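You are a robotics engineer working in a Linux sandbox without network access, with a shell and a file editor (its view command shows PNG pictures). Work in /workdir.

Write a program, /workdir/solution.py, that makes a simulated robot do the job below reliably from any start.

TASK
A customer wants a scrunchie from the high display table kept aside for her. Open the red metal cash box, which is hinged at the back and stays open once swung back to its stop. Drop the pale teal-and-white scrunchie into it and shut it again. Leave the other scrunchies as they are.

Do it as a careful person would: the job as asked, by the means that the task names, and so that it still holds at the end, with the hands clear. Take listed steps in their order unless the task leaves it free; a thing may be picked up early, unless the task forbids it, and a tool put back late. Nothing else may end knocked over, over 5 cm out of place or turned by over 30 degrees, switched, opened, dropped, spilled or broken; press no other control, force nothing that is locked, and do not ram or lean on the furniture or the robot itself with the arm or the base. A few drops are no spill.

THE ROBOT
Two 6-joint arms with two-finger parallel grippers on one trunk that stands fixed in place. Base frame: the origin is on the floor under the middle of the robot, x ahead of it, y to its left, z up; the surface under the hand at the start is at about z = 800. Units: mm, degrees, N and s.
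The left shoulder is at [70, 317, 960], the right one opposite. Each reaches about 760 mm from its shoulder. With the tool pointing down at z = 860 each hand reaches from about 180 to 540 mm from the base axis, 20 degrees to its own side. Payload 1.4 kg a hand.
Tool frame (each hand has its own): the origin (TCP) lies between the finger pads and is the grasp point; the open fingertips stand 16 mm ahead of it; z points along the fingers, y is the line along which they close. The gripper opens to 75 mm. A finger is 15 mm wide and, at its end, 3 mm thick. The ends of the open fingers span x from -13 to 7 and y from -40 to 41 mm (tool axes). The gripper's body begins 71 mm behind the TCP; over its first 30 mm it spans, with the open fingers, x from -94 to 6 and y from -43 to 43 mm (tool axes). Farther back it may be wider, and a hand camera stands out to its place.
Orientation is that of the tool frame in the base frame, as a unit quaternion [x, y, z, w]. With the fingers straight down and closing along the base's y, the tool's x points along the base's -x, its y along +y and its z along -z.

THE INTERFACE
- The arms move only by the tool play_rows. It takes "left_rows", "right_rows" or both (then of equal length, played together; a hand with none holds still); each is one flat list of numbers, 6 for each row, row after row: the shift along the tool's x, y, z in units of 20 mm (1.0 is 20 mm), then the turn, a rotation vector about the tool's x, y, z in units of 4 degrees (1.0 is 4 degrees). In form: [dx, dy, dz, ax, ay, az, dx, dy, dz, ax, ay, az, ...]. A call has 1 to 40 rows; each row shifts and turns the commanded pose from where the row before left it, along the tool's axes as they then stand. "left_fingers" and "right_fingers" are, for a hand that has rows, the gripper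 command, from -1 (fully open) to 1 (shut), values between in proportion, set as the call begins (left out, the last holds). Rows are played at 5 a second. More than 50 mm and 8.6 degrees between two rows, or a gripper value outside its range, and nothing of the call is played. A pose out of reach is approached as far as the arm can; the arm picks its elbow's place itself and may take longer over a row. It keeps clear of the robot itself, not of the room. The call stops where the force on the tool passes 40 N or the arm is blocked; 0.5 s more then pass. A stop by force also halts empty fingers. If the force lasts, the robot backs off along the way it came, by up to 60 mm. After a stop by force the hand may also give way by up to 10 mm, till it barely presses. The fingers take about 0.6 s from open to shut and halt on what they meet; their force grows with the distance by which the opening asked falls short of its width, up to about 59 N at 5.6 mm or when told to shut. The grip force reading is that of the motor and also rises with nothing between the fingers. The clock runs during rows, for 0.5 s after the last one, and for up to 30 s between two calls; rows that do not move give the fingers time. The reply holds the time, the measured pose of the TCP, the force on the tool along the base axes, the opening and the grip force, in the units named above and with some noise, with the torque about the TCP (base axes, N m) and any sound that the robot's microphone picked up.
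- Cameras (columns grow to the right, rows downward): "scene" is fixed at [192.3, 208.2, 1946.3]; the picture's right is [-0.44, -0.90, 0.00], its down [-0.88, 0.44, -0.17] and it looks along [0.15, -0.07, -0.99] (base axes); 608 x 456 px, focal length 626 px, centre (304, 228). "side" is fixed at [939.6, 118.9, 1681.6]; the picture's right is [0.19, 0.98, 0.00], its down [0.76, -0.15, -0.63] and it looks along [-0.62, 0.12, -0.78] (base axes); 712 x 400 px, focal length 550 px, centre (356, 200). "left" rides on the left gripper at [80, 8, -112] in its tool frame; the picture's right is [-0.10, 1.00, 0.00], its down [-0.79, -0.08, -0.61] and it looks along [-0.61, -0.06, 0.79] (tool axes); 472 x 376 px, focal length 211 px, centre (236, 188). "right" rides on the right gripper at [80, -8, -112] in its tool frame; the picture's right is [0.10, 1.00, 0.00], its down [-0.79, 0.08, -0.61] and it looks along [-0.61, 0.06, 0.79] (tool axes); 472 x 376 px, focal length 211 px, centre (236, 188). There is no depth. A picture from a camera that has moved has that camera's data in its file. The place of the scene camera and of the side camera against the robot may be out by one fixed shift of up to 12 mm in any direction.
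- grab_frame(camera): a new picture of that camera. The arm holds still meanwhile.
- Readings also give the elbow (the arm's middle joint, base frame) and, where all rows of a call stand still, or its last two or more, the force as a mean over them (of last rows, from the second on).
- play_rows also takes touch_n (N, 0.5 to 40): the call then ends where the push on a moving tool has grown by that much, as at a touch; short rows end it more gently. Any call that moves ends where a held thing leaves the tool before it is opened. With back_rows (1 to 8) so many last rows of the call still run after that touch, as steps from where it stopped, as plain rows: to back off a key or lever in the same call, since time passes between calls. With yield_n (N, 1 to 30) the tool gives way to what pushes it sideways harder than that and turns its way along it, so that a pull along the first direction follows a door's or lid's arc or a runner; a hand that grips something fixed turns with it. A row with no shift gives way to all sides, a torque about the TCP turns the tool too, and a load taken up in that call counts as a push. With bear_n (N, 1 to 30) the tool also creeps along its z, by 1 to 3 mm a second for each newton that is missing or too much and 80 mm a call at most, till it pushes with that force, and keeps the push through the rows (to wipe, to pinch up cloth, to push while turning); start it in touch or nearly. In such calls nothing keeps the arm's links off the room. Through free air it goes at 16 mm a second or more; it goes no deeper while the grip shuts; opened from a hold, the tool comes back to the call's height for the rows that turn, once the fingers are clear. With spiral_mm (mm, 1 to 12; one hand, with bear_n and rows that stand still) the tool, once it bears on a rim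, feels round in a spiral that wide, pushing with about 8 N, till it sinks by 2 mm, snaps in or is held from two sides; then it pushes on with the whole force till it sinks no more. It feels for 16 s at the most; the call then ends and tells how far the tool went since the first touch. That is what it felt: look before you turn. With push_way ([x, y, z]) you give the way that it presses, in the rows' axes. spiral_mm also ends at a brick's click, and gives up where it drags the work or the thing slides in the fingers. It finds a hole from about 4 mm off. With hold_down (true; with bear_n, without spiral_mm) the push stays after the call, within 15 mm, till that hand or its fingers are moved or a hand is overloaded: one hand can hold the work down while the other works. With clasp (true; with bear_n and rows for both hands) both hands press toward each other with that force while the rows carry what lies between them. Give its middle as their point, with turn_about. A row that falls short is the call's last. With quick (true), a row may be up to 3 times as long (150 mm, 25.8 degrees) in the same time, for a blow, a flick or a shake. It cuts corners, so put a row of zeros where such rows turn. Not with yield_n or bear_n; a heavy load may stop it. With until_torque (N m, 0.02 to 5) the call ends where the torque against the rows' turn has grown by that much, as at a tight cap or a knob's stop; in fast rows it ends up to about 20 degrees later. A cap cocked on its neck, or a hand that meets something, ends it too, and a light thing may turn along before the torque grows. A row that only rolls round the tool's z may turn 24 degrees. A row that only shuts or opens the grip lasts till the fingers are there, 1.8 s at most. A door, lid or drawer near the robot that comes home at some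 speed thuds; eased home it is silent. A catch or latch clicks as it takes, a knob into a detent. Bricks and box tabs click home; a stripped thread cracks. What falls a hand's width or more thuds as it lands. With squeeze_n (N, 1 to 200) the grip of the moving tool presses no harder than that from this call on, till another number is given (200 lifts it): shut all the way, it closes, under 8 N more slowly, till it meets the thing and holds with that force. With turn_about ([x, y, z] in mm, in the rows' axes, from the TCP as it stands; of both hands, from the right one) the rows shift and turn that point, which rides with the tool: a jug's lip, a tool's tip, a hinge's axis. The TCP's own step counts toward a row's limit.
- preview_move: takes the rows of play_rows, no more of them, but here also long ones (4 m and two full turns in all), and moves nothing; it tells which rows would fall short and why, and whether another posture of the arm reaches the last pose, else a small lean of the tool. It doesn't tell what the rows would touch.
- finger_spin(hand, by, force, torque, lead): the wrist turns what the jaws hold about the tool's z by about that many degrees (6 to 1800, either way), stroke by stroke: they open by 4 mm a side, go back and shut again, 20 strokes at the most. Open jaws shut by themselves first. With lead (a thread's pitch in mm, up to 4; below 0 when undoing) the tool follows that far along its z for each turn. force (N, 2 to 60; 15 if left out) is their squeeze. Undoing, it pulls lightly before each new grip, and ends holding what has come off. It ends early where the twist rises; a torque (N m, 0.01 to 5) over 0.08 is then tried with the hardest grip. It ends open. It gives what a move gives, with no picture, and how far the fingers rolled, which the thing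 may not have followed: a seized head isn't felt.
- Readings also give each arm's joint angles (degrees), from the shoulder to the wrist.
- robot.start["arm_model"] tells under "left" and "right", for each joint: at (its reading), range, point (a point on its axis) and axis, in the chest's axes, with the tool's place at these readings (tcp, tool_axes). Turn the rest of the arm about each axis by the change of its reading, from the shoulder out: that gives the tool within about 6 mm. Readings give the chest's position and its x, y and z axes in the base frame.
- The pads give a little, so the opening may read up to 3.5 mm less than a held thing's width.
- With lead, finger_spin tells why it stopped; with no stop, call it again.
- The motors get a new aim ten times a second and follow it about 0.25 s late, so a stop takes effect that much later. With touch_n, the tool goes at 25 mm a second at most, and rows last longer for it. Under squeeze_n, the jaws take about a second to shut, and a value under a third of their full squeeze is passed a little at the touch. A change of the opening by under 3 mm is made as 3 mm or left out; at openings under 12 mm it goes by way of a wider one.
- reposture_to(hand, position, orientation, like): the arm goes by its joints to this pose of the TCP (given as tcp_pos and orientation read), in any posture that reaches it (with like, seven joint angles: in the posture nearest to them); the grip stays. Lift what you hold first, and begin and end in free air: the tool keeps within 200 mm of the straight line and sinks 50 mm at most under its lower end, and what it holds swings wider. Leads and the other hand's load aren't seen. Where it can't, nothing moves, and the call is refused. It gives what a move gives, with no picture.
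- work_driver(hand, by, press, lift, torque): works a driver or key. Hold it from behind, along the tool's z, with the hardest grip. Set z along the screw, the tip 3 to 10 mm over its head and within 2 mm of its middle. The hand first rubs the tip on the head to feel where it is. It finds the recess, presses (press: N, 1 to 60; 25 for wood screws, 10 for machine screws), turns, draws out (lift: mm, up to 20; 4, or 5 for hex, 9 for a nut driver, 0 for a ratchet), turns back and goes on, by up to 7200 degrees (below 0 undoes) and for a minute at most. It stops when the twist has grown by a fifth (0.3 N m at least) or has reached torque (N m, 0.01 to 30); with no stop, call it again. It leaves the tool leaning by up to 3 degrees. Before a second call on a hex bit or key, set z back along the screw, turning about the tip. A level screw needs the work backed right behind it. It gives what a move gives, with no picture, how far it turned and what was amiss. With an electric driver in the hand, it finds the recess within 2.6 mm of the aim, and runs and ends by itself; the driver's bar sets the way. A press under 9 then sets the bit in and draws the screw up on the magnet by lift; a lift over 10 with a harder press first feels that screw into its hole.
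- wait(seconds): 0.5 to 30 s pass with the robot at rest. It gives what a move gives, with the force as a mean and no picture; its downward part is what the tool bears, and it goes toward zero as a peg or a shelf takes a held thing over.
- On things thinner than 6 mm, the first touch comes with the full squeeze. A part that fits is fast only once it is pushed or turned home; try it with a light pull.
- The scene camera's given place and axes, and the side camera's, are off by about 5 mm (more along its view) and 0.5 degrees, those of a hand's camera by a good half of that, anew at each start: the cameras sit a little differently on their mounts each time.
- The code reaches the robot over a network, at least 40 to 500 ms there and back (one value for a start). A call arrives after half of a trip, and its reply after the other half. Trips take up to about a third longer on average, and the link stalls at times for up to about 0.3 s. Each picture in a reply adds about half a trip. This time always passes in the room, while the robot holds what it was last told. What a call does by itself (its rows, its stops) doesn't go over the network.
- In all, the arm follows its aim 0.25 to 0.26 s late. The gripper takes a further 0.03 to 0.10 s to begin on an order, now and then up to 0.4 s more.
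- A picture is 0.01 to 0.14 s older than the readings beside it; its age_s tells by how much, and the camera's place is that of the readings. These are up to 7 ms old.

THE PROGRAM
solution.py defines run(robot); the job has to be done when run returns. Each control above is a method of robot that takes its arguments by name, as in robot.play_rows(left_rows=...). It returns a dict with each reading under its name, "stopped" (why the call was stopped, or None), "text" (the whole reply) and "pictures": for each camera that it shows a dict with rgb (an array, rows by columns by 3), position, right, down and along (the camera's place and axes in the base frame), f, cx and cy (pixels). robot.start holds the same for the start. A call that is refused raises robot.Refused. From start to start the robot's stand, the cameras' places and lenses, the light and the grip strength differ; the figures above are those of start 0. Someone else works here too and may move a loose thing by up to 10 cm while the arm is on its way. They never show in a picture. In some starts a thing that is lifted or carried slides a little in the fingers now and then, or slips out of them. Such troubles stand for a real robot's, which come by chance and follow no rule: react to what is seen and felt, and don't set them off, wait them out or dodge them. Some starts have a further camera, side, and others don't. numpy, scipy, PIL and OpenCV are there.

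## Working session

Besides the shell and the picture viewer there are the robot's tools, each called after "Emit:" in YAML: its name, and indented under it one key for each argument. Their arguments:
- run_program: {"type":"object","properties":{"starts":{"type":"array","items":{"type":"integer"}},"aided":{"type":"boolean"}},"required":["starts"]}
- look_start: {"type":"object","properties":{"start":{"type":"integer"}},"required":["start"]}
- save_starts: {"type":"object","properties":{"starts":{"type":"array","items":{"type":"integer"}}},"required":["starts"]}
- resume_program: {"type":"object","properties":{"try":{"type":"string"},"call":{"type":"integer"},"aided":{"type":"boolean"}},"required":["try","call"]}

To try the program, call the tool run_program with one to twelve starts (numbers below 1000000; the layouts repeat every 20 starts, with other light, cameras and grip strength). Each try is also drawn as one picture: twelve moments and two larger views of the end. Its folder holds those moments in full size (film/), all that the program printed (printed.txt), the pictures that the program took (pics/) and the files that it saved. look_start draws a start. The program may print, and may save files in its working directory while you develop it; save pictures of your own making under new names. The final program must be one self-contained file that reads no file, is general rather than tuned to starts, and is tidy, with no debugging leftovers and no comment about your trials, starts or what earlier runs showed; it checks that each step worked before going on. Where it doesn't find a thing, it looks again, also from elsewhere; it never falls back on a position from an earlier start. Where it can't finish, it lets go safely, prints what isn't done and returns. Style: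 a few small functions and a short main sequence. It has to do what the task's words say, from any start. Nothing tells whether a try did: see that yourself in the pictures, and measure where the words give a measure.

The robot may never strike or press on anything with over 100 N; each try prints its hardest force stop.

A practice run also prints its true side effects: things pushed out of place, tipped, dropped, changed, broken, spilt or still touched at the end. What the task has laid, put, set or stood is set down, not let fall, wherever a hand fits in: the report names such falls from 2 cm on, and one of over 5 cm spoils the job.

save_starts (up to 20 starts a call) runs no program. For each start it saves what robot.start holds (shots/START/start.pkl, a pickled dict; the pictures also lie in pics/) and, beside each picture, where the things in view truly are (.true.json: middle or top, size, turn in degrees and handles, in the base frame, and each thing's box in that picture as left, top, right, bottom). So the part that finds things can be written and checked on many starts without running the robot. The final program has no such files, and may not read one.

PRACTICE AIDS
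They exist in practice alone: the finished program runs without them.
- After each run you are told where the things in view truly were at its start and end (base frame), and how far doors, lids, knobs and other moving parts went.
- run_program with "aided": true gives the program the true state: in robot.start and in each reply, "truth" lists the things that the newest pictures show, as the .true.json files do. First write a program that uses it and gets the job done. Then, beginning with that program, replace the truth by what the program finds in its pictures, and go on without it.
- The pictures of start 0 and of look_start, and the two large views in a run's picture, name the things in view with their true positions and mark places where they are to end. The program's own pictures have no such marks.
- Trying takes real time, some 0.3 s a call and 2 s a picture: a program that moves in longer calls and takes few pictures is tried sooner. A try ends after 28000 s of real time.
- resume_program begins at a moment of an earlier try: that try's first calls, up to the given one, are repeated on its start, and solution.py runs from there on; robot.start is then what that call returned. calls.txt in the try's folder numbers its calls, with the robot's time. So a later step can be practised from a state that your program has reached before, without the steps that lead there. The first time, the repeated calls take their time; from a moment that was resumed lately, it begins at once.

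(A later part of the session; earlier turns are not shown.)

```bash
cd /workdir; cat src/b_move.py
```

```text
# ---------------------------------------------------------------- moving

class Unfinished(Exception):
    """A step that could not be done."""


class Arm:
    STIFFNESS = (80, 80, 80, 80, 10, 10, 10)  # of each joint, in N m per radian

    def __init__(self, side, start):
        self.side, self.model, self.chest = side, start["arm_model"][side], pose(start["chest position"])
        self.note(start)
        self.aim, self.adrift = self.read, False
        self.mount = inv(self.read) @ camera_pose(start["pictures"][side])

    def note(self, reply):
        self.read = pose(reply[self.side + "_tcp_pos"])
        self.read[:3, :3] = Rotation.from_quat(reply[self.side + "_orientation"]).as_matrix()
        self.width, self.force = reply[self.side + "_width"], np.array(reply[self.side + "_ft_force"])
        self.angles = np.array(reply[self.side + "_joint angles"])

    def strain(self, force, torque=(0, 0, 0)):
        """What to put before the command so that the soft joints exert this force and torque."""
        chain, strain = self.chest, np.eye(4)
        for point, axis, turn, stiffness in zip(self.model["point"], self.model["axis"],
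                                                self.angles - self.model["at"], self.STIFFNESS):
            at, along = apply(chain, point), chain[:3, :3] @ axis
            load = along @ (np.cross(self.read[:3, 3] - at, force) / 1000 + torque)
            strain = strain @ turn_about(at, along * np.degrees(load / stiffness))
            chain = chain @ turn_about(point, np.multiply(axis, turn))
        return strain


def poses_between(start, goal, count):
    """The steps of a straight line with an even turn."""
    step, turn = (goal - start)[:3, 3] / count, turn_of(inv(start) @ goal) / count
    return [pose(step * k) @ start @ pose(turn=turn * k) for k in range(1, count + 1)]


def rows_along(poses):
    steps = [inv(before) @ after for before, after in zip(poses, poses[1:])]
    return np.ravel([(step[:3, 3] / 20, turn_of(step) / 4) for step in steps]).round(7).tolist()


def shifted(matrix, shift):
    return pose(shift) @ matrix


def jaws(opening):
    return 1 - opening / 37.5


class Rig:
    """The robot together with the belief about it and its surroundings."""

    def __init__(self, robot):
        self.robot, self.belief, self.clicked, self.spot = robot, Belief(), False, None
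        self.left, self.right = Arm("left", robot.start), Arm("right", robot.start)
        self.fixed = [name for name in ("scene", "side") if name in robot.start["pictures"]]
        self.view("right")

    def accept(self, belief):
        """Takes over a new belief; tells whether there was one."""
        self.belief = belief or self.belief
        return belief is not None

    def where(self, arm):
        return self.belief.true(arm.side, arm.read)

    def view(self, camera):
        """A new picture; a hand's camera is first checked against the fingers that it sees."""
        arm = {"left": self.left, "right": self.right}.get(camera)
        reply = self.robot.grab_frame(camera=camera)
        self.clicked |= "click" in reply["text"]
        view = View(camera, reply["pictures"][camera], arm, None if arm is self.left else self.left)
        if arm and arm.width > 40:
            belief, share = view.fit(self.belief, view.gripper[:4], darkness, [], reaches=(10, 6, 3, 3))
            if share > 0.45:
                self.belief = belief
        if arm:
            self.belief.loosen(camera + " wrist", (0.8, 0.8, 0.8, 0.3, 0.3, 0.3))
        return view

    def send(self, lines, **options):
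        """Plays each arm's line of poses in one call; tells whether it ran to its end."""
        rows = {arm.side + "_rows": rows_along(line) for arm, line in lines.items()}
        reply = self.robot.play_rows(**rows, **options)
        self.clicked |= "click" in reply["text"]
        short = re.search(r"out of reach.*?row (\d+)", reply["text"])
        for arm, line in lines.items():
            arm.aim = line[int(short[1]) if short else -1]
        for arm in (self.left, self.right):
            arm.note(reply)
            if reply["stopped"] or arm.side + " hand out of reach" in reply["text"]:
                arm.aim, arm.adrift = arm.read, True
        return not (reply["stopped"] or short)

    def play(self, paths, step=30, turn=6, still=0, **options):
        """Takes each arm through its list of poses (as read); tells whether all rows were played."""
        lines = {arm: [arm.aim] for arm in paths}
        for goals in zip(*paths.values()):
            gaps = [inv(line[-1]) @ goal for line, goal in zip(lines.values(), goals)]
            count = 1 + int(max(max(norm(gap[:3, 3]) / step, norm(turn_of(gap)) / turn) for gap in gaps))
            for line, goal in zip(lines.values(), goals):
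                line += poses_between(line[-1], goal, count)
        for line in lines.values():
            line += line[-1:] * still
        return all(self.send({arm: lines[arm][first:first + 41] for arm in lines}, **options)
                   for first in range(0, len(line) - 1, 40))

    def restate(self, arm):
        """Sets the command outright, as it is known only roughly after a call was cut short."""
        if arm.adrift:
            before = arm.read
            turn = Rotation.from_matrix(arm.aim[:3, :3]).as_quat()
            try:
                arm.note(self.robot.reposture_to(hand=arm.side, position=arm.aim[:3, 3].tolist(),
                                                 orientation=turn.tolist(), like=arm.angles.tolist()))
                arm.adrift = False
            except self.robot.Refused as reason:
                print("The command stays as it is:", reason)
            SAY('restate', arm.side, (arm.read - before)[:3, 3], turn_of(inv(before) @ arm.read))

    def move(self, arm, *goals, **options):
        return self.play({arm: [self.belief.read(arm.side, goal) for goal in goals]}, **options)

    def grip(self, arm, opening, **options):
        options[arm.side + "_fingers"] = jaws(opening)
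        self.play({arm: [arm.aim]}, still=5, **options)

    def push(self, arm, calm, force, **options):
        """Lets the hand press from a calm command with a force given in the box's axes."""
        self.play({arm: [arm.strain(self.belief.spot()[:3, :3] @ force) @ calm]}, still=1, **options)

    def relax(self, *arms):
        self.play({arm: [arm.read] for arm in arms}, step=8)

    def pitch_for(self, arm, path, pitches):
        """The first of the pitches at which the arm reaches all the poses of `path(pitch)`."""
        for pitch in pitches:
            goals = [arm.aim] + [self.belief.read(arm.side, goal) for goal in path(pitch)]
            if "fall short" not in self.robot.preview_move(**{arm.side + "_rows": rows_along(goals)})["text"]:
                break
        return pitch
```

```bash
cd /workdir; cat src/c_job.py
```

```text
# ---------------------------------------------------------------- finding things

TIP = (3, 0, 16)
CLEAR = TABLE + 245  # the fingertips pass over the display at this height
ASIDE = hand_pose((210, 470, CLEAR), 10, 75)
LOOKOUTS = [hand_pose((250, 260, CLEAR + 15), 0, 72), hand_pose((260, 420, CLEAR + 15), 15, 72),
            hand_pose((360, 430, CLEAR + 15), 15, 65)]


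def in_box(belief, place, heading, pitch, roll=0, point=TIP):
    return belief.box() @ hand_pose(place, heading, pitch, roll, point)


def likeliest(view, guesses, parts, colour, reach):
    """The two guesses whose shadows suit the view best, each with its score and shift."""
    found = [(*view.search(guess, parts, colour, reach), guess) for guess in guesses]
    return sorted(found, key=lambda entry: -entry[0])[:2]


def box_guesses(belief, loose=(200, 200, 0, 20), lids=(0, LID_STOP), turns=range(-40, 41, 10)):
    for turn in turns:
        for lid in lids:
            guess = belief.copy()
            guess["box"] += (0, 0, 0, turn)
            guess.loosen("box", loose)
            guess.reset("lid", lid, 1)
            yield guess


def lid_agrees(view, belief):
    """How well the colour where an open lid would stand goes with the believed lid, from 0 to 1."""
    shut = [(LID, lambda known: known.lid(0))]
    red = view.shade(belief, lambda known: known.lid(LID_STOP), LID_FACE, redness, shut)
    return red if belief["lid"][0] > 50 else 1 - red


def match_box(view, guesses, reach):
    fits = [(score, *view.fit(guess, BOX_PARTS, redness, ["box", "lid", "tilt"], shift))
            for score, shift, guess in likeliest(view, guesses, BOX_PARTS, redness, reach)]
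    score, fitted, share = max(fits, key=lambda fit: fit[0] + fit[2] + lid_agrees(view, fit[1]))
    NOTE("box", view, fitted, BOX_PARTS, redness, score, [f'{f[0] + f[2]:.2f}+{lid_agrees(view, f[1]):.2f}' for f in fits], share)
    return fitted if score > 0.3 and share > 0.35 else None


def scrunchie_guesses(belief):
    for height in (15, 90, 165):
        guess = belief.copy()
        guess.reset("scrunchie", (*MIDDLE[:2], TABLE + height), (300, 300, 100))
        guess.reset("ruffle", 1, 2)
        guess.reset("lean", 0, 1)
        yield guess


def leaning_guesses(belief):
    yield belief
    for way in np.arange(6) * np.pi / 3:
        guess = belief.copy()
        guess.reset("lean", (35 * np.cos(way), 35 * np.sin(way)), 15)
        yield guess


def spot_scrunchie(view, guesses, reach):
    """Takes a bearing on the teal scrunchie; those from several views give its place."""
    def middle(belief):
        return view.pixels(belief, Belief.scrunchie, [(0, 0, 0)])[0]

    score, shift, guess = likeliest(view, guesses, SCRUNCHIE_PARTS, tealness, reach)[0]
    seen, scale = middle(guess) + shift, view.scale(guess, guess["scrunchie"])
    fitted = guess.fitted(guess, lambda belief: middle(belief) - seen, ["scrunchie", view.name], 10 * scale)
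    NOTE("scrunchie", view, fitted, SCRUNCHIE_PARTS, paleness, score, shift, 0)
    return fitted if score > 0.3 else None


def match_scrunchie(views, guesses):
    """Lays the ring's outline on all the views; of equally good fits, the most level one is taken."""
    fits = []
    for guess in guesses:
        shares = []
        for view in views:
            score, shift = view.search(guess, SCRUNCHIE_PARTS, tealness, 48)
            scale = view.scale(guess, guess["scrunchie"])
            guess, share = view.fit(guess, SCRUNCHIE_PARTS, paleness, ["scrunchie", "ruffle", "lean"], shift,
                                    3 + scale * np.array([12, 6, 4, 3]), max(1, 2 * scale))
            shares.append(share if score > 0.3 else 0)
        fits.append((np.mean(shares) - norm(guess["lean"]) / 300, guess))
    quality, fitted = max(fits, key=lambda fit: fit[0])
    NOTE("scrunchie", view, fitted, SCRUNCHIE_PARTS, paleness, score, ' '.join(f'{f[0]:.2f}' for f in fits), quality)
    return fitted if quality > 0.3 else None


def survey(rig, name, guesses, match):
    """Searches the whole of the fixed cameras' views for a thing, and failing that the hand's."""
    step_aside(rig)
    found = None
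    for view in map(rig.view, rig.fixed):
        found = (match(view, [found], 100) if found else match(view, guesses(rig.belief), 400)) or found
    for lookout in LOOKOUTS:
        if not found and rig.move(rig.left, lookout, still=1):
            found = match(rig.view("left"), guesses(rig.belief), 300)
    if not rig.accept(found):
        raise Unfinished(f"the {name} was not found")


def step_aside(rig):
    """Takes the left hand back, up and out of the fixed cameras' way."""
    hand = rig.where(rig.left)
    if hand[2, 3] < CLEAR - 30:
        hand = hand @ pose((0, 0, -20))
        rig.move(rig.left, hand, shifted(hand, (0, 0, CLEAR - hand[2, 3])), step=20)
    rig.move(rig.left, ASIDE)


def sight_box(rig, lids=(LID_STOP,)):
    """Checks the box with the hand's camera; tells whether it was near where it was believed."""
    view = rig.view("left")
    return rig.accept(match_box(view, box_guesses(rig.belief, (4, 4, 0, 1), lids, [0]), 40))


def sight_front(rig, arm, loose):
    """The same from close before the shut box, by its lock and its body, for its lid glares here."""
    view, guess = rig.view(arm.side), rig.belief.copy()
    guess.loosen("box", loose)
    score, shift = view.search(guess, LOCK_PARTS, plainness, 48)
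    guess, share = view.fit(guess, LOCK_PARTS, plainness, ["box"], shift, (4, 3, 2), 0.8)
    NOTE("box", view, guess, LOCK_PARTS, plainness, score, shift, share)
    return score > 0.3 and share > 0.5 and rig.accept(
        view.fit(guess, BOX_PARTS[:1], redness, ["box"], reaches=(6, 3, 3), hiders=BOX_PARTS)[0])


def on_table(belief):
    """Whether the scrunchie has fallen onto the pale table, against which its outline is no use."""
    x, y, z = apply(inv(belief.box()), belief["scrunchie"])
    return z < 80 and (abs(x) > 90 or abs(y) > 130)


def sight_scrunchie(rig):
    view, belief = rig.view("left"), rig.belief
    belief.loosen("scrunchie", (5, 5, 0) if on_table(belief) else (1, 1, 0))
    return rig.accept(spot_scrunchie(view, [belief], 48) if on_table(belief)
                      else match_scrunchie([view], [belief]))


def box_is_open(rig):
    """Brings the left hand over the box and finds out how it stands."""
    for side in (0, 0, 80, -40):
        rig.move(rig.left, in_box(rig.belief, (-80, side, 190), 0, 72), still=1)
        rig.restate(rig.left)
        if sight_box(rig, (0, LID_STOP)):
            return rig.belief["lid"][0] > 50
        survey(rig, "cash box", box_guesses, match_box)
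    raise Unfinished("the cash box was not made out from close by")


def line_up(rig, arm, goal, sight, far, near, tolerance):
    """Runs a hand up to `goal(near)` till it arrives true, for its joints stick and sag.

    Gives the shift that makes a command come true, or None if the target is lost.
    """
    lead = np.zeros(3)
    for _ in range(7):
        run_up = [shifted(goal(out), lead) for out in (far, near)]
        if not (rig.move(arm, *run_up, step=7, still=2) and sight()):
            return None
        error = (goal(near) - rig.where(arm))[:3, 3]
        SAY('servo', error @ rig.belief.box()[:3, :3], lead)
        if np.all(abs(error @ rig.belief.box()[:3, :3]) < tolerance):
            break
        lead += 0.65 * error
    return (rig.belief.true(arm.side, arm.aim) - rig.where(arm))[:3, 3]


# ---------------------------------------------------------------- opening

PIVOT = (-2, 0, 16)  # the fingertips' upper corner
GRASP = np.array([-88, 0, 55])  # where it lies when they hold the lip
PROP = 52  # the right hand's opening while it brakes the box


def at_lip(belief, angle, pitch=51, out=0):
    """The hand's pose with the fingertips beside the lid's lip, or `out` mm short of it."""
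    return belief.lid(angle) @ hand_pose((-85 - out, 0, 59), 0, pitch - angle, point=PIVOT)


def holds_lip(rig):
    return 65 < rig.left.width < 72.5


def pinch_lip(rig):
    """Takes the lip by its ends, which fit narrowly between the open fingers."""
    def goal(out):
        return at_lip(rig.belief, 0, out=out)

    def sight():
        return sight_front(rig, left, (1, 1, 0, 0.2))

    left = rig.left
    rig.move(left, goal(45), still=1, left_fingers=-1)
    found = sight_front(rig, left, (6, 6, 0, 1.5))
    lead = line_up(rig, left, goal, sight, 28, 9, (5, 1.1, 2.5)) if found else None
    if lead is None:
        return False
    rig.move(left, shifted(goal(-3), lead), step=4, still=1)
    calm = left.aim
    rig.push(left, calm, (2, 0, 0), step=4)
    for _ in range(6):
        rig.push(left, calm, (4, 0, 0), step=4)
        if apply(inv(rig.belief.box()) @ rig.where(left), PIVOT)[2] < GRASP[2] + 1.8:
            break
        calm = shifted(calm, (0, 0, -1.5))
    rig.grip(left, 0, squeeze_n=200)
    rig.play({left: [calm]})
    SAY('pinch', rig.left.width, apply(inv(rig.belief.box()) @ rig.where(rig.left), PIVOT))
    return holds_lip(rig)


def follow_lip(rig, part):
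    """Tells from the hand on the lip where the box is, and its "tilt" or else its "lid"'s angle."""
    belief, hand = rig.belief, rig.where(rig.left)
    lip, axis = apply(hand, PIVOT), HEEL if part == "tilt" else HINGE
    heights = np.array([apply(inv(belief.spot()), lip)[2], GRASP[2]]) - axis[2]
    now, shut = np.degrees(np.arcsin(np.clip(heights / norm(GRASP - axis), -1, 1)))
    belief.reset("tilt", 0, 0.05)
    belief.reset("lid", 0, 0.05)
    belief.reset(part, now - shut, 0.8)
    belief["box"] = (*belief["box"][:3], np.degrees(np.arctan2(-hand[0, 1], hand[1, 1])))
    belief["box"] += np.append((lip - apply(belief.lid(), GRASP))[:2], (0, 0))


def lid_is_free(rig):
    """Tells whether the lid alone is lifted: the red inside then shows where the lock would be."""
    follow_lip(rig, "tilt")
    lock = [(-83, y, z) for y in range(-6, 7, 3) for z in range(26, 39, 3)]
    free = holds_lip(rig) and rig.view("left").shade(rig.belief, Belief.box, lock, redness) > 0.8
    SAY('foot', free, TRUTH.get('cash box lid', {}).get('now'))
    return free


def lift_lip(rig):
    """Lifts the lip a little, and far enough from the trunk for the right hand to get under it."""
    left, belief = rig.left, rig.belief
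    follow_lip(rig, "tilt")
    room = pose((np.clip(450 - rig.spot[0, 3], 0, 100), 0, 0))
    raised = rig.spot @ room @ turn_about(HEEL, (0, 11, 0)) @ inv(belief.box()) @ rig.where(left)
    lead = np.array([0, 0, 10.0])
    for _ in range(4):
        rig.move(left, shifted(raised, lead), step=8, turn=3, still=2)
        error = (raised - rig.where(left))[:3, 3]
        SHOW(rig, f'tilt {error}')
        if not holds_lip(rig) or np.all(abs(error) < (12, 12, 3)):
            break
        lead += 0.8 * error
    return holds_lip(rig)


def at_wall(belief, out, pitch=25):
    """The right hand's pose with one fingertip on the table and one on the box, or `out` mm short."""
    return belief.spot() @ hand_pose((-72, 2, 47), 24, pitch, 88, (0, PROP / 2, 16 + out))


def way_to_wall(belief):
    """The right hand's way there, close to the trunk and clear of the displays."""
    return [hand_pose((220, -280, 1000), 20, 75), hand_pose((150, -120, 1020), 50, 56, -10),
            hand_pose((185, 40, 980), 52, 58), at_wall(belief, 75, 27)]


def prop_wall(rig):
    """Sets the right hand against the box's front, under the lip."""
    def goal(out):
        return at_wall(rig.belief, out, pitch)

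    def lowest(pitch):
        return [shifted(at_wall(rig.belief, out, pitch), (0, 0, -8)) for out in (50, 0)]

    def sight():
        return sight_front(rig, right, 0)

    right = rig.right
    follow_lip(rig, "tilt")
    if not sight():
        return False
    pitch = rig.pitch_for(right, lowest, (25, 27, 29, 31))
    lead = line_up(rig, right, goal, sight, 50, 22, (10, 5, 3))
    if lead is None or not rig.move(right, shifted(goal(0), lead - (0, 0, 6)), step=5, still=1):
        return False
    rig.push(right, right.aim, (5, 0, -4), step=8)
    SHOW(rig, f'stem3 {pitch}')
    return holds_lip(rig)


def pry(rig):
    """Draws the box against the right fingertip, which brakes its body, and lifts the lip harder."""
    left, right, axes = rig.left, rig.right, rig.belief.box()[:3, :3]
    start, post, moved, lift = left.read, right.read, np.zeros(3), 7
    for step in range(20):
        push = min(10 + 6 * step, 23)
        pull = left.strain(axes @ (-push - 1, 0, lift)) @ shifted(start, axes @ (moved * (1, 0, 1)))
        brake = right.strain(axes @ (push, 0.15 * push, -3 - 0.27 * push)) @ post
        done = rig.play({left: [pull], right: [brake]}, step=10, turn=2, still=2)
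        jump = (left.read - start)[:3, 3] @ axes - moved
        moved += jump
        SHOW(rig, f'pull {push} {lift:.1f} {norm((right.aim - right.read)[:3, 3]):.0f}')
        gave = jump[2] > 7 or norm(jump) > 14 or moved[2] > 27
        if gave or not done or not holds_lip(rig) or lid_is_free(rig):
            break
        lift += 1.3 if jump[2] < 2.5 else 0.3
    rig.relax(left, right)
    SHOW(rig, f'pull end')


def free_catch(rig):
    """A firm catch outweighs the box, and then it takes both hands to free it."""
    right = rig.right
    if lift_lip(rig) and not lid_is_free(rig):
        way = way_to_wall(rig.belief)
        if rig.move(right, *way, right_fingers=jaws(PROP)) and prop_wall(rig):
            pry(rig)
        rig.move(right, rig.where(right) @ pose((0, 0, -40)), step=8)
        passed = 1 + np.argmin([norm((goal - rig.where(right))[:3, 3]) for goal in way])
        rig.move(right, *way[:passed][::-1], step=20)
        rig.restate(right)
    if not lid_is_free(rig):
        return False
    follow_lip(rig, "lid")
    rig.move(rig.left, at_lip(rig.belief, 22, 56), step=8, still=2)
    return lid_is_free(rig)


def slide_box(rig, part):
    """Slides the box by its lip back to its spot, where the lid swings clear of its neighbours."""
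    for _ in range(4):
        follow_lip(rig, part)
        off = inv(rig.belief.spot()) @ rig.spot
        SHOW(rig, f'slide {off[:2, 3]} {apply(off, HINGE)[1]:.1f}')
        if not holds_lip(rig) or np.all(np.abs([*off[:2, 3], apply(off, HINGE)[1]]) < (12, 6, 5)):
            break
        goal = rig.spot @ inv(rig.belief.spot()) @ rig.belief.true("left", rig.left.aim)
        rig.move(rig.left, goal, step=5, turn=2, still=1)
    return holds_lip(rig)


def swing_open(rig):
    """Takes the lip along its arc. The hand tilts along as far as it can, or it rolls off the lip."""
    steep, last = (rig.pitch_for(rig.left, lambda pitch: [at_lip(rig.belief, angle + 2, pitch + 2)],
                                range(82, 45, -6)) for angle in (85, LID_STOP))
    angles = np.linspace(rig.belief["lid"][0] + 4, LID_STOP, 20)
    pitches = np.interp(angles, (10, 45, 85, LID_STOP), (50, 78, steep, last))
    rig.move(rig.left, *[at_lip(rig.belief, angle, pitch) for angle, pitch in zip(angles, pitches)],
             step=10, still=2, squeeze_n=30)
    SHOW(rig, f'swing {steep} {last}')


def let_go(rig):
    rig.relax(rig.left)
    rig.grip(rig.left, 75)
    rig.move(rig.left, shifted(rig.where(rig.left), rig.belief.spot()[:3, :3] @ (-50, 0, 15)), step=12)
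    rig.belief.reset("tilt", 0, 0.05)
    rig.belief.loosen("box", (5, 5, 0, 2))


def open_box(rig):
    if box_is_open(rig):
        return True
    if pinch_lip(rig):
        if rig.spot is None:
            rig.spot = rig.belief.spot() @ pose((0, 2, 0))
        if free_catch(rig) and slide_box(rig, "lid"):
            swing_open(rig)
        elif slide_box(rig, "tilt"):
            rig.belief.reset("tilt", 0, 0.05)
            rig.move(rig.left, at_lip(rig.belief, 0), step=5, still=1)
    let_go(rig)
    return box_is_open(rig)


# ---------------------------------------------------------------- the scrunchie

ASTRIDE = 54  # the opening that puts one finger into the ring's middle


def astride(belief, wall, roll, pitch, out=None):
    """The hand's pose astride a ring's wall, `out` mm short of it, or else clear above it."""
    slope, tip = np.radians(min(90, pitch + 10)), max(wall[2] - 11, TABLE + 7)
    if out is None:
        out = max(80, (CLEAR - tip) / np.sin(slope))
    place = (-out * np.cos(slope), 0, tip + out * np.sin(slope))
    return pose((*wall[:2], 0), (0, 0, belief["box"][3])) @ hand_pose(place, 0, pitch, roll, (2, 0, 15))


def ring_grasp(belief):
    """Where to take the scrunchie's wall, and the hand's roll for it.

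    That is at its right; at its top if it leans; at its front if it lies down beside the tray.
    """
    lean, right = belief["lean"], belief["box"][3] - 90
    way = right - 80 if on_table(belief) else right
    if norm(lean) > 15:
        way = np.degrees(np.arctan2(lean[0], -lean[1]))
    return apply(belief.scrunchie() @ pose(turn=(0, 0, way)), (29, 0, 0)), (right - way + 90) % 180 - 90


def at_ring(belief, pitch, out=None):
    return astride(belief, *ring_grasp(belief), pitch, out)


def holds_scrunchie(rig):
    return 4 < rig.left.width < 40


def ring_pitch(rig, flat=False):
    """The steepest pitch that reaches the scrunchie with some to spare, or else the flattest."""
    def path(pitch):
        return [at_ring(rig.belief, pitch + (-6 if flat else 3), out) for out in (None, 50, 0)]

    return rig.pitch_for(rig.left, path, range(60, 80, 5) if flat else range(78, 45, -5))


def locate_scrunchie(rig):
    """Looks at it from two places above, which gives its height and tells whether it leans."""
    survey(rig, "teal scrunchie", scrunchie_guesses, spot_scrunchie)
    pitch, views = ring_pitch(rig), []
    for side in (50, -30):
        above = rig.belief["scrunchie"] + rig.belief.box()[:3, :3] @ (-20, side, 0)
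        rig.move(rig.left, astride(rig.belief, above, 0, pitch), still=1, left_fingers=jaws(ASTRIDE))
        views.append(rig.view("left"))
        if not rig.accept(spot_scrunchie(views[-1], [rig.belief], 160)):
            return False
    return on_table(rig.belief) or rig.accept(match_scrunchie(views, leaning_guesses(rig.belief)))


def pick_scrunchie(rig, pitch):
    def goal(out=None):
        return at_ring(rig.belief, pitch, out)

    left = rig.left
    rig.move(left, goal())
    lead = line_up(rig, left, goal, lambda: sight_scrunchie(rig), 60, 35, (3, 3, 5))
    if lead is not None and rig.move(left, shifted(goal(0), lead), step=6, still=2):
        SAY('down', apply(inv(rig.belief.scrunchie()) @ rig.where(left), TIP) @ rig.belief.box()[:3, :3], left.force)
        rig.grip(left, 0, squeeze_n=20)
        SAY('grip', left.width)
    rig.move(left, goal(), step=10)
    return holds_scrunchie(rig)


def carry_scrunchie(rig, pitch):
    """Takes it over the box; tells whether it is still held and the box stands open below it."""
    rig.move(rig.left, in_box(rig.belief, (20, 130, 240), 0, pitch), step=20)
    rig.move(rig.left, in_box(rig.belief, (-25, -20, 170), 0, pitch), step=20, still=1)
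    return (sight_box(rig) or box_is_open(rig)) and holds_scrunchie(rig)


def lay_scrunchie(rig, wall, roll, pitch):
    """Lets it go just above a place and takes the hand away again."""
    def goal(out):
        return astride(rig.belief, wall, roll, pitch, out)

    left = rig.left
    rig.move(left, goal(80), step=15)
    rig.move(left, goal(40), step=12)
    rig.move(left, goal(12), step=6, still=1)
    SHOW(rig, 'laid')
    rig.relax(left)
    rig.grip(left, ASTRIDE)
    rig.move(left, goal(110), step=15)


def put_back(rig):
    """Returns the scrunchie to where it was taken from, if it is held."""
    if holds_scrunchie(rig):
        pitch = -np.degrees(np.arcsin(rig.where(rig.left)[2, 2]))
        step_aside(rig)
        rig.move(rig.left, at_ring(rig.belief, pitch))
        lay_scrunchie(rig, *ring_grasp(rig.belief), pitch)


def scrunchie_in_box(rig):
    """Tells whether teal shows on the floor of the box and none across its rim."""
    view = rig.view("left")
    floor, rim = (view.shade(rig.belief, Belief.box, part, tealness) for part in (BOX_FLOOR, BOX_RIM))
    SAY('in box', f'{floor:.3f} {rim:.3f}')
    return floor > 0.02 > rim


def stow_scrunchie(rig):
    if locate_scrunchie(rig):
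        pitch = ring_pitch(rig, flat=on_table(rig.belief))
        SAY('pitch', pitch)
        if pick_scrunchie(rig, pitch) and carry_scrunchie(rig, pitch):
            lay_scrunchie(rig, apply(rig.belief.box(), (0, -19, 18)), 0, pitch)
    put_back(rig)
    return box_is_open(rig) and scrunchie_in_box(rig)


# ---------------------------------------------------------------- shutting

CAGE = 62  # the opening with the lid's edge between the fingers


def at_edge(belief, angle, pitch, depth, upper, gap=0):
    """The pose with the lid's front edge between the fingers, `depth` mm up the upper or lower pad."""
    edge, pad = ((-80, 55, 78), CAGE / 2 - gap) if upper else ((-83, 55, 53), -CAGE / 2)
    return belief.lid(angle) @ hand_pose(edge, 0, pitch - angle, 90, (3, pad, 16 - depth))


def lower_lid(rig):
    """Tips the lid forward with the upper finger and lets it down on the lower one."""
    def around(depth, pitch):
        return at_edge(rig.belief, LID_STOP, pitch, depth, True, 10)

    left = rig.left
    top = rig.pitch_for(left, lambda pitch: [around(-25, pitch), around(25, pitch)], range(70, 44, -5))
    rig.move(left, in_box(rig.belief, (20, 55, 260), 0, top, 45), around(-25, top),
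             still=1, left_fingers=jaws(CAGE))
    if not (sight_box(rig) and rig.move(left, around(25, top), step=8, still=1)):
        rig.move(left, around(-25, top), in_box(rig.belief, (20, 55, 260), 0, top, 45), step=12)
        return
    SHOW(rig, 'caged')
    tipping = [at_edge(rig.belief, angle, np.interp(angle, (80, LID_STOP), (66, top)), 25, True)
               for angle in range(LID_STOP, 74, -5)]
    sinking = [at_edge(rig.belief, angle, np.interp(angle, (10, 60), (44, 66)),
                       np.interp(angle, (10, 60), (22, 30)), False) for angle in range(60, 9, -5)]
    rig.move(left, *tipping, step=6)
    SHOW(rig, 'tipped')
    rig.move(left, *sinking, step=9, still=1)
    SHOW(rig, 'low')
    rig.move(left, at_edge(rig.belief, 4, 44, 18, False), step=5, still=1)
    SHOW(rig, 'down')
    for _ in range(2):
        if rig.move(left, at_edge(rig.belief, 1, 44, -22, False), step=4, left_fingers=-1):
            break
    rig.move(left, in_box(rig.belief, (-90, 40, 140), 0, 60, 70))


def press_lid(rig):
    """Presses the lid's front down till the catch takes."""
    left, above = rig.left, in_box(rig.belief, (-58, 0, 125), 0, 75)
    rig.move(left, above, left_fingers=1)
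    rig.move(left, in_box(rig.belief, (-58, 0, 81), 0, 75), step=8, still=1)
    calm = left.aim
    for force in range(5, 26, 5):
        if not rig.clicked:
            rig.push(left, calm, (0, 0, -force), step=5)
            SHOW(rig, f'press {force}')
    rig.move(left, above, step=12)


def shut_box(rig):
    rig.clicked = False
    if box_is_open(rig):
        lower_lid(rig)
        if box_is_open(rig):
            return False
    if not rig.clicked:
        press_lid(rig)
        box_is_open(rig)
    return rig.belief["lid"][0] < (50 if rig.clicked else 2)


# ---------------------------------------------------------------- the job

def run(robot):
    rig = Rig(robot)
    to_do = {"open the cash box": open_box, "put the teal scrunchie into it": stow_scrunchie,
             "shut the cash box": shut_box}
    try:
        survey(rig, "cash box", box_guesses, match_box)
        for name, step in list(to_do.items()):
            if not any(SAY('TRY', name) or step(rig) for _ in range(5)):
                break
            del to_do[name]
    except (Unfinished, robot.Refused) as reason:
        print("Stopped:", reason)
        put_back(rig)
    SHOW(rig, 'end')
    rig.grip(rig.left, 75)
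    step_aside(rig)
    print("Not done: " + ", ".join(to_do) if to_do else "Done.")
```

```bash
cd /workdir; ls runs | tail -5; ls runs/063_start10 | head -50; grep -n "DROP" runs/063_start10/out.txt; cat src/z_dev.py; cat src/x_drop.py
```

```text
062_start30
062_start41
062_start8
063_start10
063_start14
calls.txt
film
film.png
fit000.jpg
fit001.jpg
fit002.jpg
fit003.jpg
fit004.jpg
fit005.jpg
fit006.jpg
fit007.jpg
fit008.jpg
fit009.jpg
fit010.jpg
fit011.jpg
fit012.jpg
fit013.jpg
fit014.jpg
fit015.jpg
fit016.jpg
fit017.jpg
fit018.jpg
fit019.jpg
fit020.jpg
fit021.jpg
fit022.jpg
fit023.jpg
fit024.jpg
log.pkl
out.txt
pics
printed.txt
solution.py
42:DROP 1.4


# ---- development hooks
import pickle
np.set_printoptions(precision=1, suppress=True, linewidth=200)
LOG = []; OUT = []; FITS = []; TRUTH = {}
def SAY(*a): OUT.append(' '.join(f'{x:.1f}' if isinstance(x, float) else str(x) for x in a))
def NOTE(what, view, fitted, parts, colour, score, shift, share):
    im = cv2.resize(view.rgb, None, fx=2, fy=2, interpolation=cv2.INTER_CUBIC).clip(0, 255); im = (255 * (im / 255.) ** .7).astype(np.uint8)
    for fr, p, n in view.outline(fitted, parts, view.gripper):
        if not len(p): continue
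        at = view.pixels(fitted, fr, p); off = view.edges(colour, at, n, 3)
        for u, o in zip(at, off): cv2.circle(im, tuple(np.int32(((u + .5) * 2 - .5) * 8)), 10, (0, 255, 0) if abs(o) < 1.5 else (255, 255, 0) if np.isfinite(o) else (0, 128, 255), -1, cv2.LINE_AA, 3)
    k = len(FITS); FITS.append(k); cv2.imwrite(f'fit{k:03d}.jpg', im[..., ::-1])
    t = TRUTH.get('cash box'); e = ''
    if what == 'box':
        e = f"tilt {fitted['tilt'][0]:.1f} lid {fitted['lid'][0]:.1f}"
        if t: e += f"/{TRUTH.get('cash box lid', {}).get('now')} err {fitted['box'] - [*t['centre'][:2], 0, t['yaw'] + 90]}"
    else:
        e = f"{fitted['ruffle']} lean {fitted['lean']}"
        if 'ring' in TRUTH: e += f"/{TRUTH['ring']['tilt']} err {fitted['scrunchie'] - TRUTH['ring']['centre']}"
    SAY(f'  fit{k} {what[:3]} {view.name} {score:.2f} {shift} sh {share:.2f}', e)
def SHOW(rig, text):
    R = rig.belief.box()[:3, :3]; r = [x for x in LOG if 'left_ft_force' in x][-1]; t = TRUTH.get('cash box'); o = ''
    for a in (rig.left, rig.right):
        if a is rig.left or text[:4] in ('stem', 'pull'):
            o += f" {a.side[0]} {apply(inv(rig.belief.box()) @ rig.where(a), TIP if a is rig.left else (0, a.width / 2, 16))} F{np.array(r.get(a.side + '_mean force', r[a.side + '_ft_force'])) @ R} w{a.width}"
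            if text[:4] in ('stem', 'pull'):
                z = (inv(rig.belief.box()) @ rig.where(a))[:3, 2]; o += f" h{np.degrees(np.arctan2(z[1], z[0])):.0f}p{-np.degrees(np.arcsin(z[2])):.0f}"
    if t: o += f" box {(np.array(t['centre']) - TRUTH['c0']) @ R} {t['yaw'] + 79} {t['tilt']} lid {TRUTH.get('cash box lid', {}).get('now')}"
    SAY(text, o)
class Spy:
    def __init__(s, robot): s.r = robot; s.start = robot.start; s.Refused = robot.Refused; s.keep(robot.start)
    def keep(s, r):
        LOG.append(r)
        for t in r.get('truth', []):
            TRUTH[t['name']] = t
            if t['name'] == 'cash box': TRUTH.setdefault('c0', np.array(t['centre']))
        rings = [t for t in r.get('truth', []) if t['name'] == 'scrunchie']
        for t in rings if 'c0' in TRUTH else []:
            if min(norm(np.array(t['centre']) - TRUTH['c0'] * [1, 1, 0] - p) for p in ((1, 260, 943), (32, 359, 943), (70, 320, 971), (102, 226, 943), (128, 323, 943))) > 17: TRUTH['ring'] = t
        if r is not s.start:
            for x in r['text'].split('\n'):
                if not x.startswith(('time', 'left_', 'right_', 'chest', 'left joints', 'right joints', 'every row', 'stops so far')) and 'taken' not in r: SAY('  !', len(LOG) - 1, x.replace('out of reach, approached as far as the arm can', 'OOR')[:100])
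    def __getattr__(s, name):
        def call(**kw):
            r = getattr(s.r, name)(**kw); s.keep(r); return r
        return call
plain_run = run
def run(robot):
    try: plain_run(Spy(robot))
    finally:
        open('out.txt', 'w').write('\n'.join(OUT) + '\n'); pickle.dump(LOG, open('log.pkl', 'wb'))


DROPS = []
plain_carry = carry_scrunchie
def carry_scrunchie(rig, pitch):
    if DROPS: return plain_carry(rig, pitch)
    DROPS.append(1)
    rng = np.random.default_rng(int(abs(rig.robot.start['pictures']['scene']['position'][0]) * 10))
    a, b = rig.where(rig.left), in_box(rig.belief, (20, 130, 240), 0, pitch)
    f = rng.uniform(-0.3, 1.5); g = shifted(a, (b - a)[:3, 3] * max(f, 0) + (0, 0, 150 * min(f, 0)))
    rig.move(rig.left, g, step=20); rig.grip(rig.left, 40); rig.grip(rig.left, 0, squeeze_n=20)
    SAY('DROP', round(f, 2)); print('drop at', round(f, 2))
    return plain_carry(rig, pitch)
plain_init = Rig.__init__
def init(self, robot):
    plain_init(self, robot)
    if int(abs(robot.start['pictures']['scene']['position'][1]) * 10) % 2: self.fixed = ['scene']
    print(self.fixed)
Rig.__init__ = init
```

```bash
cd /workdir; awk '/DROP/{f=1} f' runs/063_start10/out.txt | cut -c1-220 | head -120
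```

```text
DROP 1.4
  fit11 box left 0.64 ['1.51+1.00'] sh 0.87 tilt 0.0 lid 104.4/105.0 err [ 2.7 -3.7 -0.4  0.2]
restate left [0.2 0.8 2.5] [ 0.  -0.4 -0.1]
  fit12 box left 0.52 ['0.99+0.00', '1.35+1.00'] sh 0.82 tilt 0.0 lid 105.9/105.0 err [ 1.2 -1.1 -0.3  0.2]
in box 0.000 0.001
TRY put the teal scrunchie into it
  fit13 scr scene 0.75 [296 172] sh 0.00 [1.] lean [0. 0.]/180 err [ -69.3 -534.6    2.2]
  ! 72 left hand would fall short: row 1, 2 (row 1: joint 4 at its end (1 is at the shoulder); short by 203
  ! 73 left hand would fall short: row 1, 2 (row 1: joint 4 at its end (1 is at the shoulder); short by 185
  ! 74 left hand would fall short: row 1, 2 (row 1: joint 4 at its end (1 is at the shoulder); short by 180
  ! 75 left hand would fall short: row 1, 2 (row 1: joint 4 at its end (1 is at the shoulder); short by 174
  ! 76 left hand would fall short: row 1, 2 (row 1: joint 4 at its end (1 is at the shoulder); short by 187
  ! 77 left hand would fall short: row 1, 2 (row 1: joint 4 at its end (1 is at the shoulder); short by 213
  ! 78 left hand would fall short: row 1, 2 (row 1: joint 4 at its end (1 is at the shoulder); short by 268
  ! 79 left hand OOR: row 13 (row 13: joint 4 at its end (1 is at the shoulder); short by 10.0 mm and 1.0 d
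  fit14 scr left 0.13 [ 80 140] sh 0.00 [1.] lean [0. 0.]/180 err [  86.3 -422.5   47.8]
restate left [ 0.5 -0.2  0.1] [ 0.  -0.1  0.1]
  fit15 box left 0.56 ['1.08+0.01', '1.42+1.00'] sh 0.86 tilt 0.0 lid 105.4/105.0 err [ 1.7 -1.5 -0.3  0. ]
in box 0.000 0.001
TRY put the teal scrunchie into it
  fit16 scr scene 0.75 [296 172] sh 0.00 [1.] lean [0. 0.]/180 err [ -69.3 -534.6    2.2]
  ! 88 left hand would fall short: row 1, 2 (row 1: joint 4 at its end (1 is at the shoulder); short by 197
  ! 89 left hand would fall short: row 1, 2 (row 1: joint 4 at its end (1 is at the shoulder); short by 185
  ! 90 left hand would fall short: row 1, 2 (row 1: joint 4 at its end (1 is at the shoulder); short by 173
  ! 91 left hand would fall short: row 1, 2 (row 1: joint 4 at its end (1 is at the shoulder); short by 173
  ! 92 left hand would fall short: row 1, 2 (row 1: joint 4 at its end (1 is at the shoulder); short by 186
  ! 93 left hand would fall short: row 1, 2 (row 1: joint 4 at its end (1 is at the shoulder); short by 213
  ! 94 left hand would fall short: row 1, 2 (row 1: joint 4 at its end (1 is at the shoulder); short by 267
  ! 95 left hand OOR: row 14 (row 14: joint 4 at its end (1 is at the shoulder); short by 29.0 mm and 1.0 d
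  fit17 scr left 0.13 [ 72 136] sh 0.00 [1.] lean [0. 0.]/180 err [  91.1 -436.8   49.7]
restate left [ 0.2  0.3 -2.4] [-0. -0. -0.]
  fit18 box left 0.56 ['1.05+0.00', '1.40+1.00'] sh 0.84 tilt 0.0 lid 105.3/105.0 err [ 1.3 -1.6 -0.3  0.1]
in box 0.000 0.001
TRY put the teal scrunchie into it
  fit19 scr scene 0.74 [296 172] sh 0.00 [1.] lean [0. 0.]/180 err [ -69.3 -534.6    2.2]
  ! 104 left hand would fall short: row 1, 2 (row 1: joint 4 at its end (1 is at the shoulder); short by 197
  ! 105 left hand would fall short: row 1, 2 (row 1: joint 4 at its end (1 is at the shoulder); short by 185
  ! 106 left hand would fall short: row 1, 2 (row 1: joint 4 at its end (1 is at the shoulder); short by 173
  ! 107 left hand would fall short: row 1, 2 (row 1: joint 4 at its end (1 is at the shoulder); short by 174
  ! 108 left hand would fall short: row 1, 2 (row 1: joint 4 at its end (1 is at the shoulder); short by 187
  ! 109 left hand would fall short: row 1, 2 (row 1: joint 4 at its end (1 is at the shoulder); short by 213
  ! 110 left hand would fall short: row 1, 2 (row 1: joint 4 at its end (1 is at the shoulder); short by 267
  ! 111 left hand OOR: row 13 (row 13: joint 4 at its end (1 is at the shoulder); short by 10.0 mm and 1.0 d
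  fit20 scr left 0.13 [ 84 136] sh 0.00 [1.] lean [0. 0.]/180 err [  88.8 -414.6   49.9]
restate left [ 0.4  0.9 -1.6] [-0.1  0.3  0.3]
  fit21 box left 0.56 ['1.07+0.00', '1.40+1.00'] sh 0.84 tilt 0.0 lid 105.3/105.0 err [ 1.7 -1.7 -0.3  0.1]
in box 0.000 0.001
TRY put the teal scrunchie into it
  fit22 scr scene 0.74 [296 172] sh 0.00 [1.] lean [0. 0.]/180 err [ -69.3 -534.6    2.2]
  ! 120 left hand would fall short: row 1, 2 (row 1: joint 4 at its end (1 is at the shoulder); short by 197
  ! 121 left hand would fall short: row 1, 2 (row 1: joint 4 at its end (1 is at the shoulder); short by 185
  ! 122 left hand would fall short: row 1, 2 (row 1: joint 4 at its end (1 is at the shoulder); short by 173
  ! 123 left hand would fall short: row 1, 2 (row 1: joint 4 at its end (1 is at the shoulder); short by 174
  ! 124 left hand would fall short: row 1, 2 (row 1: joint 4 at its end (1 is at the shoulder); short by 187
  ! 125 left hand would fall short: row 1, 2 (row 1: joint 4 at its end (1 is at the shoulder); short by 213
  ! 126 left hand would fall short: row 1, 2 (row 1: joint 4 at its end (1 is at the shoulder); short by 268
  ! 127 left hand OOR: row 13 (row 13: joint 4 at its end (1 is at the shoulder); short by 19.0 mm and 1.0 d
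  fit23 scr left 0.13 [ 88 136] sh 0.00 [1.] lean [0. 0.]/180 err [  91.6 -409.1   49.8]
restate left [ 0.5 -0.3  0.1] [ 0.1 -0.1 -0. ]
  fit24 box left 0.56 ['1.06+0.00', '1.39+1.00'] sh 0.83 tilt 0.0 lid 105.4/105.0 err [ 1.6 -1.6 -0.3  0.2]
in box 0.000 0.001
end  l [-79.7   0.5 192.1] F[-0.1 -0.4 -0.3] w53.8 box [-1.   0.2  1. ] 0.0 0 lid 105.0
```

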